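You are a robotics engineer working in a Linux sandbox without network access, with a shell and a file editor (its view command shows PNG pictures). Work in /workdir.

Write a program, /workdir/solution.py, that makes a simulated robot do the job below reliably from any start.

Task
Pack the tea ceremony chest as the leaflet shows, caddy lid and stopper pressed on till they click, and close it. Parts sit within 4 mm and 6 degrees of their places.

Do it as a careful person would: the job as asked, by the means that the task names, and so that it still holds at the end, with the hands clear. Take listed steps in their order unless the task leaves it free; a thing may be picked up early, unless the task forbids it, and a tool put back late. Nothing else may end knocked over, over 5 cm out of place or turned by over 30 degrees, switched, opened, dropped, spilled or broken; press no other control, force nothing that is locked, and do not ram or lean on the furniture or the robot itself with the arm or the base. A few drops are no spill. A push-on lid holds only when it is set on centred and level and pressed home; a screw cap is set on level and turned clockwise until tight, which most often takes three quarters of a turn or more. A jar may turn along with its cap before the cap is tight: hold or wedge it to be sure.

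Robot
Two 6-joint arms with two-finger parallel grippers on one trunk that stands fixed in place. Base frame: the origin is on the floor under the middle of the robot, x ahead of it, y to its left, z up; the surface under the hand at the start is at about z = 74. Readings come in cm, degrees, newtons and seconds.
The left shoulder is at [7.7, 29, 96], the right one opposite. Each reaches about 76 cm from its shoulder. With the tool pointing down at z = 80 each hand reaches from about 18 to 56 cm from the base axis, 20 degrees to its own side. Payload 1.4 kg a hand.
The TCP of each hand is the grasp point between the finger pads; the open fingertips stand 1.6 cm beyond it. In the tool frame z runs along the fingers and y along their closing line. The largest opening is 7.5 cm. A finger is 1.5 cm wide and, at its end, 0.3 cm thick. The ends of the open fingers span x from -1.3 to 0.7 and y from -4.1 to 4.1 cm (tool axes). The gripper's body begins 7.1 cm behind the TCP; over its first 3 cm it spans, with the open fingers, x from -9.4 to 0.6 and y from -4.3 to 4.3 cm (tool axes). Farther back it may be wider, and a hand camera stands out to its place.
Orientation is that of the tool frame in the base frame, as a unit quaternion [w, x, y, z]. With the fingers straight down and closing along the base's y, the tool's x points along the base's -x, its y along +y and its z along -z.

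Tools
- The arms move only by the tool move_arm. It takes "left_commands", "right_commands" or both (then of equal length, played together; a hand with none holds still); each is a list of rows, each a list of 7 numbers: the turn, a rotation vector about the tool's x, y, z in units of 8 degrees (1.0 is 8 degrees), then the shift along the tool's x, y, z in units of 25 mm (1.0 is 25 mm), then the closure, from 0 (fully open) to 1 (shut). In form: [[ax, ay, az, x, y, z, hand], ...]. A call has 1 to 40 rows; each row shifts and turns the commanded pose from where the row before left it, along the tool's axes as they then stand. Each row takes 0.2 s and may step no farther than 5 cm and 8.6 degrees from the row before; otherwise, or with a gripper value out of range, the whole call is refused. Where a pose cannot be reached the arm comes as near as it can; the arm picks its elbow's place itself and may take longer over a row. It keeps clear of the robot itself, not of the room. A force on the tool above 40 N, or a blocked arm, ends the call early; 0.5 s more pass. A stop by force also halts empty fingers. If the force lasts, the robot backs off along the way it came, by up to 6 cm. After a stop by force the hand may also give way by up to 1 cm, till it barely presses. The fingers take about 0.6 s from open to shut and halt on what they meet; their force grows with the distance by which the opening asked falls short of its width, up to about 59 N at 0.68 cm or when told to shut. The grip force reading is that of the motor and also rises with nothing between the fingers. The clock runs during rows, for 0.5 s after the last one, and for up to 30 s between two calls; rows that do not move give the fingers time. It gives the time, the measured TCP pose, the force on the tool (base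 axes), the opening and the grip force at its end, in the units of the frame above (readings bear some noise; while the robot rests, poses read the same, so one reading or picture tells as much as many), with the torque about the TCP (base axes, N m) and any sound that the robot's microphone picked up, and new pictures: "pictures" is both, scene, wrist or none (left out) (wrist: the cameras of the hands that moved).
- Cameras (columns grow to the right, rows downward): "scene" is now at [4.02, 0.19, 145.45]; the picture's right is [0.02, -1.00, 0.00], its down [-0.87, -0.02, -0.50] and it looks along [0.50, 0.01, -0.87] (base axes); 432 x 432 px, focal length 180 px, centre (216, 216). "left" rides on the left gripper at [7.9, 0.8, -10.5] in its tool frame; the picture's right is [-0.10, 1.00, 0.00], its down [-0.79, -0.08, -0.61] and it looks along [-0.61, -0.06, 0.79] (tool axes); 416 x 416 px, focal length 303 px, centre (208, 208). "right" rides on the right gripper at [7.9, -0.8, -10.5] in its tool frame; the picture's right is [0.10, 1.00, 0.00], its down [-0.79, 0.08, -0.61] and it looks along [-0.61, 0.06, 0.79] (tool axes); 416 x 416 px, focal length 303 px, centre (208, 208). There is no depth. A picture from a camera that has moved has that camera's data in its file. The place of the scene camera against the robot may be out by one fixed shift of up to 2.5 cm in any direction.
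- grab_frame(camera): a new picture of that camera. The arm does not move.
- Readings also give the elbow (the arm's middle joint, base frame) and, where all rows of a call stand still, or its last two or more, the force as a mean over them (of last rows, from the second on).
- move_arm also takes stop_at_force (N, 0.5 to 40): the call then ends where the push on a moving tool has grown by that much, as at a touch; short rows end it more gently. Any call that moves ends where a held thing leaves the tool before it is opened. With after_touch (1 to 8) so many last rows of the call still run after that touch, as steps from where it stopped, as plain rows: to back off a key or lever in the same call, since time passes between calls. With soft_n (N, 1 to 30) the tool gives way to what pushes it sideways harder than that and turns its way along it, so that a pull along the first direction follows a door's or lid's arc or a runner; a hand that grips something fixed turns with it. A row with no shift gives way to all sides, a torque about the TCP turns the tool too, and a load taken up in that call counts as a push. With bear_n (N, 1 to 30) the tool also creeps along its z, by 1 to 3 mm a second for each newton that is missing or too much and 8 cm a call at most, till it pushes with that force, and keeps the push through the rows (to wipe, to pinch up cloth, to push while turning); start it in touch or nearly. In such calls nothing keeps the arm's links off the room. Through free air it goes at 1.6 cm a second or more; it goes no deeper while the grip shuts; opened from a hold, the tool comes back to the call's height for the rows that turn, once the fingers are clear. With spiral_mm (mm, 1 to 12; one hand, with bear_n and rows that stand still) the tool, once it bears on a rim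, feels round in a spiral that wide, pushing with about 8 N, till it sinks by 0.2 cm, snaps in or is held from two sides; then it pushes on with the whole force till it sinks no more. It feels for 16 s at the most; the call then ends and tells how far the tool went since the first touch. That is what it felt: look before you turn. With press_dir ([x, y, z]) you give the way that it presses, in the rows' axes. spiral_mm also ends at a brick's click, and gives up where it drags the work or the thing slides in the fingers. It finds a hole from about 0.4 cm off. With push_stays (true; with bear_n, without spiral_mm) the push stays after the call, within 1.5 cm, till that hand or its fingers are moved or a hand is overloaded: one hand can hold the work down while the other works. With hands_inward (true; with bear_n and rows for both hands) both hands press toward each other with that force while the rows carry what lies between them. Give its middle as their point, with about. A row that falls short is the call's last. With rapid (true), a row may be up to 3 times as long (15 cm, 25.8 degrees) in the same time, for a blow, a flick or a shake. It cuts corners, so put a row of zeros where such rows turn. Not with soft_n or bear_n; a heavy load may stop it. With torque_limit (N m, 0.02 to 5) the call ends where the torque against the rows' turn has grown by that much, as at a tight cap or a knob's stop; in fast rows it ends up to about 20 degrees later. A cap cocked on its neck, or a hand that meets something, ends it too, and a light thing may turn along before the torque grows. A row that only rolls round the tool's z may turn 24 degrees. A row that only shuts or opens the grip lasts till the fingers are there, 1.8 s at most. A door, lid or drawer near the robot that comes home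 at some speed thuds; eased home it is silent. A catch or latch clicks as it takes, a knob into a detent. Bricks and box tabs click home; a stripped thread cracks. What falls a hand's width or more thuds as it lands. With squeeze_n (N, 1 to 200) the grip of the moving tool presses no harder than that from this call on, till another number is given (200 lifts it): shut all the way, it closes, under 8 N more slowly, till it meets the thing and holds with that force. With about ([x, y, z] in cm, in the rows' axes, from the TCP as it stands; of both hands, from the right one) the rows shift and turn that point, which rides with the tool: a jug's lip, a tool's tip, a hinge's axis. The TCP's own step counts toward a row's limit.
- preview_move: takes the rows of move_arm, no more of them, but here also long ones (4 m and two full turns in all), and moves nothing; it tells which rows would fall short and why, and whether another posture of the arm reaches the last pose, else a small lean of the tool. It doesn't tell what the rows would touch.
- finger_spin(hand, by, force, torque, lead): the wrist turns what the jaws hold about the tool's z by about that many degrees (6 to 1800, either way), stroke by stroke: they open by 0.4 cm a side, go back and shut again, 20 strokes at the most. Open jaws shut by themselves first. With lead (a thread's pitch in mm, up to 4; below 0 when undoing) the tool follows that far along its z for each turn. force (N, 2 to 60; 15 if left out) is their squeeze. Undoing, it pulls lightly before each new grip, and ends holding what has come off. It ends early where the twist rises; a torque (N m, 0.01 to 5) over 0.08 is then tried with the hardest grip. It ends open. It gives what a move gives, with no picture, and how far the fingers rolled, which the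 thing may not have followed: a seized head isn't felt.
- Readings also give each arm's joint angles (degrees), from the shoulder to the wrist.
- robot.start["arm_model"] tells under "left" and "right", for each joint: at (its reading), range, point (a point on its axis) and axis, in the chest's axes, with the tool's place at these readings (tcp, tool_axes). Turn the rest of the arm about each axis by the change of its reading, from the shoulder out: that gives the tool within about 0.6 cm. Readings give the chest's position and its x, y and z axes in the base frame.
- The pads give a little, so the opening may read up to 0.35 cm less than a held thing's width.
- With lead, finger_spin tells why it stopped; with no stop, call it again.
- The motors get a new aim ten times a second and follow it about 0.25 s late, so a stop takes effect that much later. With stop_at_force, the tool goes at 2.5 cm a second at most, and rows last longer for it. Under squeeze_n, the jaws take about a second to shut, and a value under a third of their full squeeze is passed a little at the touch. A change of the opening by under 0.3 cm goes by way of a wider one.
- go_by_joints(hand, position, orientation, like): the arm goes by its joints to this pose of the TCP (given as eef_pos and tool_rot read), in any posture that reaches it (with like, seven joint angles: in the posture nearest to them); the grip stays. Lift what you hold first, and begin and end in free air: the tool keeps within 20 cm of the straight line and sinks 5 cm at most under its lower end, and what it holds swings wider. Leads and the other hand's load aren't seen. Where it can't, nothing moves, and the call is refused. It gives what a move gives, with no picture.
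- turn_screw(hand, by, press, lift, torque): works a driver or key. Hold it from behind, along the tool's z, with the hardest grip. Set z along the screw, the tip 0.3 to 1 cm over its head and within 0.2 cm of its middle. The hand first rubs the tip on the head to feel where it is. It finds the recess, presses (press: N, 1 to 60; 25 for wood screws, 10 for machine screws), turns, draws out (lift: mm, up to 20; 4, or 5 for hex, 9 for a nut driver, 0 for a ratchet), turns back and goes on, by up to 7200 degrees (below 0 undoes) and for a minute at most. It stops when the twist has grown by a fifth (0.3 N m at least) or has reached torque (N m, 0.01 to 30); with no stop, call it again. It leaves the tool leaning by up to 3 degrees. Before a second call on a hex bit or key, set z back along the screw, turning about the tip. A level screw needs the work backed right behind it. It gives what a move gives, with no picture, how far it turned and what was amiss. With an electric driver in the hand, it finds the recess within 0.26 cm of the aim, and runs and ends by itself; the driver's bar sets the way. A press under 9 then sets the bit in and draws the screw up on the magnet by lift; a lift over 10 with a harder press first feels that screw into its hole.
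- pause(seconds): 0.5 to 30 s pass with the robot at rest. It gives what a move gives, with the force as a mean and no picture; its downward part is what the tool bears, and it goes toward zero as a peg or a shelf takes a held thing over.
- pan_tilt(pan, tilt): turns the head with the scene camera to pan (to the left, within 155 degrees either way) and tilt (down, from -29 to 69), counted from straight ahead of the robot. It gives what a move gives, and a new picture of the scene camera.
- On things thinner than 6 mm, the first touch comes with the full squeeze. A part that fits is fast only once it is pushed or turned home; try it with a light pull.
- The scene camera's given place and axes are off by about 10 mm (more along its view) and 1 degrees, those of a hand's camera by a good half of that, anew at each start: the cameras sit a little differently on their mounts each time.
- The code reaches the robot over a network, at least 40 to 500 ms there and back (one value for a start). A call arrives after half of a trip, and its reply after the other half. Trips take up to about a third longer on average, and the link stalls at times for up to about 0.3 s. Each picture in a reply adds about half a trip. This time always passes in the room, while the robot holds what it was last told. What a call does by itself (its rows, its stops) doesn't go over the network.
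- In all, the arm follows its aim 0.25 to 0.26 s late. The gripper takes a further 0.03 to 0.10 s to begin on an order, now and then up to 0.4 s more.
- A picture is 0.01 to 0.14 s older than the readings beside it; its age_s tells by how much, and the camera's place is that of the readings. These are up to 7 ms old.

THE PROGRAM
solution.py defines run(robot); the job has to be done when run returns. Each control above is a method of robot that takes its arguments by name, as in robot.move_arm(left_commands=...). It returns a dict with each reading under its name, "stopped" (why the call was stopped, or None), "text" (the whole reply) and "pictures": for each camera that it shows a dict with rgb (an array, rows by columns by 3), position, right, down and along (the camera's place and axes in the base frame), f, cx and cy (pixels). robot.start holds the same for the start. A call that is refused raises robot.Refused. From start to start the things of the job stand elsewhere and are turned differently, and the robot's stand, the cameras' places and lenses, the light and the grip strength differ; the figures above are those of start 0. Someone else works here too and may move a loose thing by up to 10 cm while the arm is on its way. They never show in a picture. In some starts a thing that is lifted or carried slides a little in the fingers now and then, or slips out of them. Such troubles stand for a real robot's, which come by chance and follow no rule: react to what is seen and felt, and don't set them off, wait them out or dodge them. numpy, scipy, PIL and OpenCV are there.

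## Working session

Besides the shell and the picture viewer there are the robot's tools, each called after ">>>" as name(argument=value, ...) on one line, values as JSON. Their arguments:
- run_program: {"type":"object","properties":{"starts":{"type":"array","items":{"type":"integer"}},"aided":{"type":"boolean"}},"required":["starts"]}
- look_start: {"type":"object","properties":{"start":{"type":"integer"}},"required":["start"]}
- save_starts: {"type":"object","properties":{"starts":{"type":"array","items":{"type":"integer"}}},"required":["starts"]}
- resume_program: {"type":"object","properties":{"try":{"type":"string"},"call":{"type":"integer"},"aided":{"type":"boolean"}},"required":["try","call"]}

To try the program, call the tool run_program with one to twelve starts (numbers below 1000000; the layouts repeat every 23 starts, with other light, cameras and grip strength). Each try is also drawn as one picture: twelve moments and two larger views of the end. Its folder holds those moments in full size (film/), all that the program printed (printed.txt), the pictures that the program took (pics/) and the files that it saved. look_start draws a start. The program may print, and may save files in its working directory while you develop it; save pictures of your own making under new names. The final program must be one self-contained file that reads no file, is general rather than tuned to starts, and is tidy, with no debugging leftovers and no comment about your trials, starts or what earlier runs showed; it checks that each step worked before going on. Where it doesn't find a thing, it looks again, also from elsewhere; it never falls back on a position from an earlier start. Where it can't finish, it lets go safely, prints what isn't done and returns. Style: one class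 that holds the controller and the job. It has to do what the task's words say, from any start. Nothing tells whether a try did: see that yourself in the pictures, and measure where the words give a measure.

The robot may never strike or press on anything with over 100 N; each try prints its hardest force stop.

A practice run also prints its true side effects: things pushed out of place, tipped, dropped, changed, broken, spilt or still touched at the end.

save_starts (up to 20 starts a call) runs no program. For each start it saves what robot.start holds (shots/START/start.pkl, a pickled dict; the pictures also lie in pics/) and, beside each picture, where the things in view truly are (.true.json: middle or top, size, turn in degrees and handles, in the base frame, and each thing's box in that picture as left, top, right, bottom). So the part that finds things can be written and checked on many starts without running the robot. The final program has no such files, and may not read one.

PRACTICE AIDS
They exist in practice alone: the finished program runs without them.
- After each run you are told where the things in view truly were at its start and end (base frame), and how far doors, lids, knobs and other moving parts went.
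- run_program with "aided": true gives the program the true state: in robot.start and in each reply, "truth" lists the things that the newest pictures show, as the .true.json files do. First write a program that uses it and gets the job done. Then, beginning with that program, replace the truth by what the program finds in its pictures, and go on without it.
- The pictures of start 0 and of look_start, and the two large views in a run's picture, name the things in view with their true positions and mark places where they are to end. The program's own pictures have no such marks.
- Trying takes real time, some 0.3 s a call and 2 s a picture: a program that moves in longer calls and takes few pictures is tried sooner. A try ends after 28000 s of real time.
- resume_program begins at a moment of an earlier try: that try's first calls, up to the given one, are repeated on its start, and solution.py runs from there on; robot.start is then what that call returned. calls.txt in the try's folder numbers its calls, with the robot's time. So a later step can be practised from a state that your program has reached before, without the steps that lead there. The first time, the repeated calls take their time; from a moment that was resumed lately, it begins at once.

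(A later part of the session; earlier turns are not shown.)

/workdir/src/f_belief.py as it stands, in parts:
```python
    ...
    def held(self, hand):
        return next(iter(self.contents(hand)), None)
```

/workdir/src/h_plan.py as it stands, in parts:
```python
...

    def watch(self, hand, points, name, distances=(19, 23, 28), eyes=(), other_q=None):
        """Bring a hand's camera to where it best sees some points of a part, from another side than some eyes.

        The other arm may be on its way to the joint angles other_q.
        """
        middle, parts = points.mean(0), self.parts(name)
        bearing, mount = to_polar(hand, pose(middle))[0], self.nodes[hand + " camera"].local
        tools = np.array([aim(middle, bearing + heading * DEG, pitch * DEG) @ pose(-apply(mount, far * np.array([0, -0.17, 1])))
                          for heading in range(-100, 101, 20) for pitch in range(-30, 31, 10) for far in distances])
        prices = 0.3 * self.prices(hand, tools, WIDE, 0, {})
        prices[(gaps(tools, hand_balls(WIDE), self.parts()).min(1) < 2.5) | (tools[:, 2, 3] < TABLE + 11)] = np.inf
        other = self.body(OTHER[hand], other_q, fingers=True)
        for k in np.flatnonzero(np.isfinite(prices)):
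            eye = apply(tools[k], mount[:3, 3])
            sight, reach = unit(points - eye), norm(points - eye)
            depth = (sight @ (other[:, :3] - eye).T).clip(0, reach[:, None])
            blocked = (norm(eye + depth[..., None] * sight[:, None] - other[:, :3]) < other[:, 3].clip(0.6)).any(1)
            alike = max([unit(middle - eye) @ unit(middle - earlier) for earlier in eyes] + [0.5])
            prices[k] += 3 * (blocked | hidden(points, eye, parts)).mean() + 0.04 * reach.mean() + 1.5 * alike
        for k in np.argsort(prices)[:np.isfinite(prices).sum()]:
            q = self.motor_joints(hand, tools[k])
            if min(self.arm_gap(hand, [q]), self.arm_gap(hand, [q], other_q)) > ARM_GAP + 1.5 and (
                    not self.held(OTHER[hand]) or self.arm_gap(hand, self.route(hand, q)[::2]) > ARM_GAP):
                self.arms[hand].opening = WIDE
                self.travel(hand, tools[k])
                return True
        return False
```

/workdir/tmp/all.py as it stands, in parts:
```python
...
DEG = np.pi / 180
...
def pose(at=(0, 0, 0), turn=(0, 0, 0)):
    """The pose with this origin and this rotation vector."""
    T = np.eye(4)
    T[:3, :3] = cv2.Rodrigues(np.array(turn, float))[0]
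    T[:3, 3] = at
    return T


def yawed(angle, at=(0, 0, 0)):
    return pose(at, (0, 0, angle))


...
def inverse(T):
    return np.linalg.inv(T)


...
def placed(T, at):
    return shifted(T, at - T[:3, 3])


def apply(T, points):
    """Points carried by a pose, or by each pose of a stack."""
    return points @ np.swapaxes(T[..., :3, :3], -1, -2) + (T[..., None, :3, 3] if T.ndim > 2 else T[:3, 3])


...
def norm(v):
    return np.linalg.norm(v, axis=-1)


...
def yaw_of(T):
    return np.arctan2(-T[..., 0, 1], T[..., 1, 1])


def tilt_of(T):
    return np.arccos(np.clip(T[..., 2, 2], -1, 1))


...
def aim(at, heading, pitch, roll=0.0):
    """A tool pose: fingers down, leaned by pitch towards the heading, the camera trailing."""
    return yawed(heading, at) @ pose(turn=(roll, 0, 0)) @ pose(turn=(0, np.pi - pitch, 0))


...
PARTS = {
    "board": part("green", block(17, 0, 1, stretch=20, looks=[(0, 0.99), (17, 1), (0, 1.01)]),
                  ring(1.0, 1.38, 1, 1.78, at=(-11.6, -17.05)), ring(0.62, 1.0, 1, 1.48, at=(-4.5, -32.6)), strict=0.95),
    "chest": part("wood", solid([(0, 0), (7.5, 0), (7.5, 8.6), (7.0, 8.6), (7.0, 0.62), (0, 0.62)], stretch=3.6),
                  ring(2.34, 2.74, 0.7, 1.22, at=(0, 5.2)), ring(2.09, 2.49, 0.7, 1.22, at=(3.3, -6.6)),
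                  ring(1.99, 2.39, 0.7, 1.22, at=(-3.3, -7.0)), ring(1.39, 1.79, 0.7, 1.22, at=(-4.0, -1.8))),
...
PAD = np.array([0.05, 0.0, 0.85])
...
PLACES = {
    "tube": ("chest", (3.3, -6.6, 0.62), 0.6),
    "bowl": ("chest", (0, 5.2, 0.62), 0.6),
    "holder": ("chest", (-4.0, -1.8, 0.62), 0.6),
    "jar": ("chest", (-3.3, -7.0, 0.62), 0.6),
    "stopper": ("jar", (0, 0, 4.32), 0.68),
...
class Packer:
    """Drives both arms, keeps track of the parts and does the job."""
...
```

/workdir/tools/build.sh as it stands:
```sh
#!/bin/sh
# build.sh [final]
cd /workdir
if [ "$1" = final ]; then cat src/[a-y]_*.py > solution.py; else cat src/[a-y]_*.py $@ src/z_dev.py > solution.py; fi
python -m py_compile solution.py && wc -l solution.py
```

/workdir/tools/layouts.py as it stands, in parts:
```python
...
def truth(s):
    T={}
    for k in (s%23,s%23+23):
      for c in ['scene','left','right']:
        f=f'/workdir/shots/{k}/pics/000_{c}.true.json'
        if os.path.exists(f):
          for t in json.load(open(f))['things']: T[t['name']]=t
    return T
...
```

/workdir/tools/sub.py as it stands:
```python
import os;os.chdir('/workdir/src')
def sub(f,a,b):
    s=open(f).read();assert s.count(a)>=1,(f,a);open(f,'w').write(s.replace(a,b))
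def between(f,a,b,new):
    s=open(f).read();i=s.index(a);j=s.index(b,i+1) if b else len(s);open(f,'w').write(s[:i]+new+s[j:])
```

```bash
cd /workdir && cat > src/z_dev.py <<'E'


import pickle as _pk, time as _time, traceback as _tb
np.set_printoptions(precision=2, suppress=True, linewidth=170)
_SH={'tea chest':'chest','matcha bowl':'bowl','purple pad':'pad','red caddy':'caddy','black tube':'tube','bamboo whisk':'whisk','blue sweets jar':'jar','pink holder':'holder','linen roll':'linen','upper tier':'tier','scoop case':'case','folded hand fan':'fan','chest lid':'lid','caddy lid':'cap','straw stopper':'stopper','green work board':'board'}
_D = Record(notes=[], truth={}, log=[], clock=0, fits=[], snaps={}, P=None, last={})
def _say(*a): _D.notes.append('%d %.0fs ' % (len(_D.log) - 1, _D.clock) + ' '.join(map(str, a)))
class _Rec:
    def __init__(s, robot):
        s._r = robot; s.start = robot.start; s.Refused = robot.Refused; _D.log.append(('start', {}, robot.start))
    def __getattr__(s, n):
        def f(**k):
            try: r = getattr(s._r, n)(**k)
            except Exception as e: _D.log.append((n, k, {'refused': str(e)})); _say('   REFUSED', n, str(e)[:200]); raise
            _D.log.append((n, k, r)); _D.clock = r.get('clock', _D.clock)
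            if 'clock' in r and 'left_eef_pos' in r: _D.last = r
            for t in r.get('truth') or []:
                if t['name'] in _SH: _D.truth[_SH[t['name']]] = t
            odd = {a: b for a, b in r.items() if not a.startswith(('left_', 'right_', 'chest', 'head')) and a not in ('text', 'clock', 'pictures', 'truth') and b or 'reach' in a}
            if odd and n == 'move_arm': _say('   ODD', str(odd)[:300])
            return r
        return f
def _wrap(name, after=None, before=None):
    f = getattr(Packer, name)
    def g(s, *a, **k):
        n = len(_D.log)
        if before: before(s, *a, **k)
        try: r = f(s, *a, **k)
        except RuntimeError as e:
            if not getattr(e, 'said', 0): _say('   ERR', name, e); e.said = 1
            raise
        if after: after(s, r, len(_D.log) - n, *a, **k)
        return r
    setattr(Packer, name, g)
_fit = fit
def fit(*a):
    r = _fit(*a); _D.fits.append('%s%.0f/%d' % (a[4][0].hand[0], 100 * r.match, r.count) if r else '-'); return r
def _rel(s, n):
    if n not in PLACES: return ''
    b, at = PLACES[n][:2]; E = pose(-np.array(at)) @ inverse(placed(s.at('chest'), s.at(b)[:3, 3])) @ s.at(n); m = apply(E, PARTS[n].middle)
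    o = 'bel %s t%.1f' % (np.r_[m[:2], E[2, 3]], tilt_of(E) / DEG); T = _D.truth
    if not PARTS[n].round: o += ' y%.1f' % (yaw_of(E) / DEG)
    if n in T and b in T and 'chest' in T:
        d = yawed(-(T['chest']['yaw'] + 90) * DEG)[:3, :3] @ np.r_[np.subtract(T[n]['centre'], T[b]['centre'])[:2], T[n]['foot_top_z'][0] - T[b]['foot_top_z'][0]] - at
        o += ' TRUE %s t%d' % (d, T[n]['tilt']) + ('' if PARTS[n].round else ' y%d' % (T[n]['yaw'] - T['chest']['yaw']))
    return o
def _snap(s): _D.snaps[len(_D.log) - 1] = _pk.dumps({k: v for k, v in vars(s).items() if k != 'robot'})
def _mark(s, what, hand, tool):
    n = s.held(hand)
    _say('  @' + what, 'tool', s.at(hand)[:3, 3] - tool[:3, 3], 'F', _D.last[hand + '_wrist_force'], _rel(s, n) if n and norm((s.at(n) - s.at('chest'))[:2, 3]) < 10 else '')
Packer.mark = _mark
_wrap('confirm', lambda s, r, c, n, v: (_say('    see', n, r, *_D.fits[:-len(v)] or _D.fits, _rel(s, n) if norm((s.at(n) - s.at('chest'))[:2, 3]) < 10 else ''), _snap(s)), lambda *a: _D.fits.clear())
_wrap('settle', lambda s, r, c, h, g, p=(0, 0, 0), **k: _say('    settle', c, apply(s.at(h), np.array(p)) - apply(g, np.array(p))))
_wrap('pick', lambda s, r, c, n, p: _say('  picked', n, r, 'w %.2f' % s.state.opening[p.hand]),
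      lambda s, n, p: _say(' pick', n, p.hand, 'h%.1f p%.0f' % (apply(p.tool, PAD)[2], np.arctan2(-p.tool[2, 0], -p.tool[2, 2]) / DEG), 'last' if p.last else 'stage', 'at', s.at(n)[:3, 3], 't%.0f' % (tilt_of(s.at(n)) / DEG), 'TRUE', *[_D.truth.get(n, {}).get(k) for k in ('centre', 'tilt')]))
_wrap('sits', lambda s, r, c, n: _say(' SITS', n, r, _rel(s, n)))
_wrap('search', lambda s, r, c, n: _say(' searched', n, c, s.at(n)[:3, 3], 'TRUE', _D.truth.get(n, {}).get('centre')))
_wrap('candidates', lambda s, r, c, n, *a: _say('   cand', n, *['%.2f %s t%.0f' % (f.score, f.pose[:3, 3].round(1), tilt_of(f.pose) / DEG) for f in r[:3]]))
_wrap('watch', lambda s, r, c, h, *a, **k: r or _say('   NOWATCH', h))
_wrap('persist', None, lambda s, n, step, *a: (_say('==', n, step.__name__), _snap(s)))
for _n in ('set_down', 'move', 'draw_near', 'free_hands'): _wrap(_n)
_wrap('rake', None, lambda s, n: _say(' rake', n))
_run = run
def run(robot):
    t = _time.time()
    try: _run(_Rec(robot))
    except Exception: print(_tb.format_exc()[-700:]); _say(_tb.format_exc())
    finally:
        _pk.dump(_D.log, open('log.pkl', 'wb')); _pk.dump(_D.snaps, open('snaps.pkl', 'wb')); open('notes.txt', 'w').write('\n'.join(_D.notes) + '\n')
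        print('calls', len(_D.log), 'real %.0f cpu %.0f' % (_time.time() - t, _time.process_time()))
E
PYTHONPATH=tools python - <<'E'
from sub import *
sub('h_plan.py',"distances=(19, 23, 28), eyes","distances=(19, 23, 28, 34), eyes")
sub('h_plan.py','''aim(middle, bearing + heading * DEG, pitch * DEG) @ pose(-apply(mount, far * np.array([0, -0.17, 1])))
                          for heading in range(-100, 101, 20) for pitch in range(-30, 31, 10) for far in distances])''',
'''aim(middle, bearing + heading * DEG, pitch * DEG) @ pose(-apply(mount, far * np.array([aside, -0.17, 1])))
                          for heading in range(-100, 101, 20) for pitch in range(-30, 31, 10)
                          for far in distances for aside in (-0.25, 0, 0.25)])''')
E
cd tools; timeout 500 python t_plan.py 0 13; cd ..; cat > tmp/x.py <<'E'


def _stop(self, name, step, tries=3, _p=Packer.persist):
    if _D.clock > 1100: raise KeyError('time')
    return _p(self, name, step, 4)
Packer.persist = _stop
E
tools/build.sh tmp/x.py
```

```text
0 chest[39. -1.] sim643s cpu20s Llid:2.2/10 Rches:7.0/15 Rtube:3.7/-10 Rbowl:4.7/15 Lhold:3.3/5 Ljar:4.8/20 Rstop:1.7/25 Rpad:1.0/15 Rwhis:5.8/15 Rcadd:2.3/15 Rline:4.8/5 Rcap:1.0/10 Ltier:1.7/15 Lfan:1.1/15 Lcase:1.0/0 Llid:2.2/15
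13 chest[39. -1.] sim641s cpu18s Rlid:2.2/10 Lches:7.0/10 Rtube:3.7/45 Rbowl:4.7/15 Lhold:3.3/5 Rjar:4.8/10 Rstop:1.7/10 Rpad:1.0/20 Rwhis:5.8/15 Rcadd:2.3/15 Rline:4.8/5 Rcap:1.0/10 Ltier:1.7/10 Lfan:1.0/0 Lcase:1.1/5 Rlid:2.2/15
1985 solution.py
```

>>> run_program(starts=[0,11,13,19], aided=true)

```text
start 0: the program ran to its end; ended at 347 s after 197 calls; force stops 0; side effects: none; picture: runs/017_start0/film.png
truly, at the start (base frame, cm): tea chest middle [53.0, 2.0, 79.3], turned -90.0 degrees; matcha bowl middle [50.7, -19.8, 77.8], turned -92.0 degrees; purple pad middle [61.2, -28.2, 75.4], turned -44.0 degrees; red caddy middle [35.5, -21.2, 76.6], turned -111.0 degrees; black tube middle [36.3, -37.4, 76.9], turned 83.0 degrees; bamboo whisk middle [30.2, -30.0, 78.4], turned -21.0 degrees; blue sweets jar middle [27.6, -19.4, 77.5], turned 174.0 degrees; pink holder middle [26.1, 27.4, 76.0], turned -70.0 degrees; linen roll middle [52.1, -37.2, 77.0], turned 94.0 degrees; upper tier middle [53.0, 27.2, 76.6], turned -90.0 degrees; scoop case middle [38.1, 36.6, 75.8], turned 78.0 degrees; folded hand fan middle [33.0, 28.0, 75.8], turned -90.0 degrees; chest lid middle [35.0, 2.0, 76.3], turned -90.0 degrees; caddy lid middle [44.8, -36.5, 75.6], turned 123.0 degrees; straw stopper middle [63.8, -33.7, 75.1], turned -162.0 degrees; green work board middle [44.5, 2.0, 74.9], turned -90.0 degrees
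truly, at the end (base frame, cm): tea chest middle [38.1, -0.7, 79.3], turned -90.0 degrees; matcha bowl middle [38.0, 4.5, 78.4], turned -61.0 degrees; purple pad middle [61.2, -28.2, 75.4], turned -44.0 degrees; red caddy middle [35.5, -21.2, 76.6], turned -111.0 degrees; black tube middle [41.5, -7.2, 78.1], turned -51.0 degrees; bamboo whisk middle [30.2, -30.0, 78.4], turned -21.0 degrees; blue sweets jar middle [27.6, -19.4, 77.5], turned 174.0 degrees; pink holder middle [34.1, -2.5, 77.6], turned -160.0 degrees; linen roll middle [52.1, -37.2, 77.0], turned 94.0 degrees; upper tier middle [53.0, 27.2, 76.6], turned -90.0 degrees; scoop case middle [38.1, 36.6, 75.8], turned 78.0 degrees; folded hand fan middle [33.0, 28.0, 75.8], turned -90.0 degrees; chest lid middle [31.2, 55.7, 75.3], turned 45.0 degrees; caddy lid middle [44.8, -36.5, 75.6], turned 123.0 degrees; green work board middle [44.5, 2.0, 74.9], turned -90.0 degrees; tea ceremony chest leaflet middle [76.8, 2.3, 87.3], turned -85.0 degrees
Trying again: the jar is not where it was
Trying again: it found no way there; nothing moved
Trying again: it found no way there; nothing moved
Trying again: it found no way there; nothing moved
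Traceback (most recent call last):
  File "solution.py", line 1981, in run
    try: _run(_Rec(robot))
         ~~~~^^^^^^^^^^^^^
  File "solution.py", line 1909, in run
    Packer(robot).work()
    ~~~~~~~~~~~~~~~~~~^^
  File "solution.py", line 1903, in work
    self.persist(name, self.pack)
    ~~~~~~~~~~~~^^^^^^^^^^^^^^^^^
  File "solution.py", line 1943, in g
    try: r = f(s, *a, **k)
             ~^^^^^^^^^^^^
  File "solution.py", line 1914, in _stop
    return _p(self, name, step, 4)
  File "solution.py", line 1828, in persist
    raise RuntimeError("the %s could not be brought to its place" % name)
RuntimeError: the jar could not be brought to its place

calls 198 real 539 cpu 67

start 11: the program ran to its end; ended at 731 s after 475 calls; force stops 0; side effects: none; picture: runs/017_start11/film.png
truly, at the start (base frame, cm): tea chest middle [53.0, 2.0, 79.3], turned -90.0 degrees; matcha bowl middle [50.1, -17.5, 77.8], turned 106.0 degrees; purple pad middle [45.6, -40.9, 74.4], turned 66.0 degrees; red caddy middle [63.1, -27.1, 76.1], turned 46.0 degrees; black tube middle [31.5, -26.8, 77.5], turned 132.0 degrees; bamboo whisk middle [53.2, -41.5, 77.4], turned -123.0 degrees; blue sweets jar middle [38.8, -16.4, 77.5], turned -100.0 degrees; pink holder middle [38.2, 24.3, 77.0], turned -147.0 degrees; linen roll middle [25.2, -26.1, 77.0], turned 70.0 degrees; upper tier middle [53.0, 27.2, 76.6], turned -90.0 degrees; scoop case middle [38.8, 37.2, 75.8], turned 99.0 degrees; folded hand fan middle [30.1, 30.9, 75.8], turned -100.0 degrees; chest lid middle [35.0, 2.0, 76.3], turned -90.0 degrees; caddy lid middle [30.0, -36.1, 75.7], turned 139.0 degrees; straw stopper middle [43.8, -34.9, 76.1], turned 135.0 degrees; green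 work board middle [44.5, 2.0, 74.9], turned -90.0 degrees
truly, at the end (base frame, cm): tea chest middle [39.9, -0.4, 79.3], turned -90.0 degrees; matcha bowl middle [39.8, 4.8, 78.4], turned 129.0 degrees; purple pad middle [45.6, -40.9, 74.4], turned 66.0 degrees; black tube middle [43.2, -7.1, 78.1], turned 64.0 degrees; bamboo whisk middle [53.2, -41.5, 77.4], turned -123.0 degrees; blue sweets jar middle [38.8, -16.4, 77.5], turned -100.0 degrees; pink holder middle [35.9, -2.1, 77.6], turned -157.0 degrees; linen roll middle [25.2, -26.1, 77.0], turned 70.0 degrees; upper tier middle [53.0, 27.2, 76.6], turned -90.0 degrees; scoop case middle [38.8, 37.2, 75.8], turned 99.0 degrees; folded hand fan middle [30.1, 30.9, 75.8], turned -100.0 degrees; chest lid middle [37.8, -53.2, 75.3], turned 135.0 degrees; caddy lid middle [30.0, -36.1, 75.7], turned 139.0 degrees; straw stopper middle [43.8, -34.9, 76.1], turned 135.0 degrees; green work board middle [44.5, 2.0, 74.9], turned -90.0 degrees; tea ceremony chest leaflet middle [76.2, 3.0, 87.3], turned -93.0 degrees
Trying again: the tube is not where it was set down
Trying again: the holder is not where it was set down
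Trying again: the holder is not where it was set down
Trying again: the holder is not where it was
Trying again: the holder is not where it was set down
Traceback (most recent call last):
  File "solution.py", line 1981, in run
    try: _run(_Rec(robot))
         ~~~~^^^^^^^^^^^^^
  File "solution.py", line 1909, in run
    Packer(robot).work()
    ~~~~~~~~~~~~~~~~~~^^
  File "solution.py", line 1903, in work
    self.persist(name, self.pack)
    ~~~~~~~~~~~~^^^^^^^^^^^^^^^^^
  File "solution.py", line 1943, in g
    try: r = f(s, *a, **k)
             ~^^^^^^^^^^^^
  File "solution.py", line 1914, in _stop
    return _p(self, name, step, 4)
  File "solution.py", line 1828, in persist
    raise RuntimeError("the %s could not be brought to its place" % name)
RuntimeError: the holder could not be brought to its place

calls 476 real 1071 cpu 132

start 13: the program ran to its end; ended at 367 s after 208 calls; force stops 0; side effects: none; picture: runs/017_start13/film.png
truly, at the start (base frame, cm): tea chest middle [53.0, 2.0, 79.3], turned -90.0 degrees; matcha bowl middle [51.3, -17.5, 77.8], turned -90.0 degrees; purple pad middle [61.3, -25.1, 75.4], turned -166.0 degrees; red caddy middle [50.4, -27.5, 76.6], turned 82.0 degrees; black tube middle [63.2, -36.3, 76.9], turned -174.0 degrees; bamboo whisk middle [37.3, -36.7, 77.4], turned -38.0 degrees; blue sweets jar middle [34.3, -19.3, 77.5], turned 22.0 degrees; pink holder middle [39.6, 27.0, 77.0], turned 178.0 degrees; linen roll middle [26.1, -21.7, 77.0], turned -97.0 degrees; upper tier middle [53.0, 27.2, 76.6], turned -90.0 degrees; scoop case middle [39.7, 39.2, 75.8], turned -95.0 degrees; folded hand fan middle [31.2, 33.4, 75.8], turned -103.0 degrees; chest lid middle [35.0, 2.0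, 76.3], turned -90.0 degrees; caddy lid middle [47.1, -43.1, 75.0], turned 10.0 degrees; straw stopper middle [37.7, -28.9, 76.1], turned 83.0 degrees; green work board middle [44.5, 2.0, 74.9], turned -90.0 degrees
truly, at the end (base frame, cm): tea chest middle [39.6, -0.8, 79.3], turned -90.0 degrees; matcha bowl middle [39.7, 4.4, 78.4], turned -57.0 degrees; purple pad middle [61.3, -25.1, 75.4], turned -166.0 degrees; red caddy middle [50.4, -27.5, 76.6], turned 82.0 degrees; black tube middle [43.0, -7.5, 78.1], turned 157.0 degrees; bamboo whisk middle [37.3, -36.7, 77.4], turned -38.0 degrees; blue sweets jar middle [34.3, -19.3, 77.5], turned 22.0 degrees; pink holder middle [35.7, -2.6, 77.6], turned -177.0 degrees; linen roll middle [26.1, -21.7, 77.0], turned -97.0 degrees; upper tier middle [53.0, 27.2, 76.6], turned -90.0 degrees; folded hand fan middle [31.2, 33.4, 75.8], turned -103.0 degrees; chest lid middle [33.4, -52.7, 75.3], turned 135.0 degrees; green work board middle [44.5, 2.0, 74.9], turned -90.0 degrees; tea ceremony chest leaflet middle [75.6, 5.0, 87.3], turned -94.0 degrees
Trying again: the holder is not where it was set down
Trying again: the fingers missed the holder
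Trying again: it found no way there; nothing moved
Trying again: it found no way there; nothing moved
Traceback (most recent call last):
  File "solution.py", line 1981, in run
    try: _run(_Rec(robot))
         ~~~~^^^^^^^^^^^^^
  File "solution.py", line 1909, in run
    Packer(robot).work()
    ~~~~~~~~~~~~~~~~~~^^
  File "solution.py", line 1903, in work
    self.persist(name, self.pack)
    ~~~~~~~~~~~~^^^^^^^^^^^^^^^^^
  File "solution.py", line 1943, in g
    try: r = f(s, *a, **k)
             ~^^^^^^^^^^^^
  File "solution.py", line 1914, in _stop
    return _p(self, name, step, 4)
  File "solution.py", line 1828, in persist
    raise RuntimeError("the %s could not be brought to its place" % name)
RuntimeError: the holder could not be brought to its place

calls 209 real 535 cpu 60

start 19: the program ran to its end; ended at 345 s after 187 calls; force stops 0; side effects: none; picture: runs/017_start19/film.png
truly, at the start (base frame, cm): tea chest middle [53.0, 2.0, 79.3], turned -90.0 degrees; matcha bowl middle [60.7, -38.7, 76.8], turned -40.0 degrees; purple pad middle [57.3, -27.4, 75.4], turned -179.0 degrees; red caddy middle [33.7, -23.4, 76.6], turned 32.0 degrees; black tube middle [34.7, -38.2, 76.5], turned -48.0 degrees; bamboo whisk middle [25.7, -34.8, 77.4], turned -102.0 degrees; blue sweets jar middle [55.2, -17.9, 77.5], turned 180.0 degrees; pink holder middle [28.0, 24.7, 77.0], turned -166.0 degrees; linen roll middle [45.7, -17.1, 78.0], turned 163.0 degrees; upper tier middle [53.0, 27.2, 76.6], turned -90.0 degrees; scoop case middle [40.5, 29.5, 75.8], turned -90.0 degrees; folded hand fan middle [33.0, 28.0, 75.8], turned -90.0 degrees; chest lid middle [35.0, 2.0, 76.3], turned -90.0 degrees; caddy lid middle [48.5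, -41.0, 75.0], turned 113.0 degrees; straw stopper middle [47.8, -13.8, 76.1], turned -80.0 degrees; green work board middle [44.5, 2.0, 74.9], turned -90.0 degrees
truly, at the end (base frame, cm): tea chest middle [41.6, 0.2, 79.3], turned -90.0 degrees; matcha bowl middle [60.7, -38.7, 76.8], turned -40.0 degrees; purple pad middle [57.3, -27.4, 75.4], turned -179.0 degrees; red caddy middle [33.7, -23.4, 76.6], turned 32.0 degrees; black tube middle [44.8, -6.4, 78.1], turned 111.0 degrees; bamboo whisk middle [25.7, -34.8, 77.4], turned -102.0 degrees; blue sweets jar middle [55.2, -17.9, 77.5], turned 180.0 degrees; pink holder middle [28.0, 24.7, 77.0], turned -166.0 degrees; linen roll middle [45.7, -17.1, 78.0], turned 163.0 degrees; upper tier middle [53.0, 27.2, 76.6], turned -90.0 degrees; scoop case middle [40.5, 29.5, 75.8], turned -90.0 degrees; folded hand fan middle [33.0, 28.0, 75.8], turned -90.0 degrees; chest lid middle [39.5, 56.0, 75.3], turned 45.0 degrees; caddy lid middle [48.5, -41.0, 75.0], turned 113.0 degrees; straw stopper middle [47.8, -13.8, 76.1], turned -80.0 degrees; green work board middle [44.5, 2.0, 74.9], turned -90.0 degrees
Trying again: the tube is not where it was set down
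Trying again: the tube is not where it was set down
Trying again: it found no way there; nothing moved
Trying again: it found no way there; nothing moved
Traceback (most recent call last):
  File "solution.py", line 1981, in run
    try: _run(_Rec(robot))
         ~~~~^^^^^^^^^^^^^
  File "solution.py", line 1909, in run
    Packer(robot).work()
    ~~~~~~~~~~~~~~~~~~^^
  File "solution.py", line 1903, in work
    self.persist(name, self.pack)
    ~~~~~~~~~~~~^^^^^^^^^^^^^^^^^
  File "solution.py", line 1943, in g
    try: r = f(s, *a, **k)
             ~^^^^^^^^^^^^
  File "solution.py", line 1914, in _stop
    return _p(self, name, step, 4)
  File "solution.py", line 1828, in persist
    raise RuntimeError("the %s could not be brought to its place" % name)
RuntimeError: the tube could not be brought to its place

calls 188 real 533 cpu 104
```

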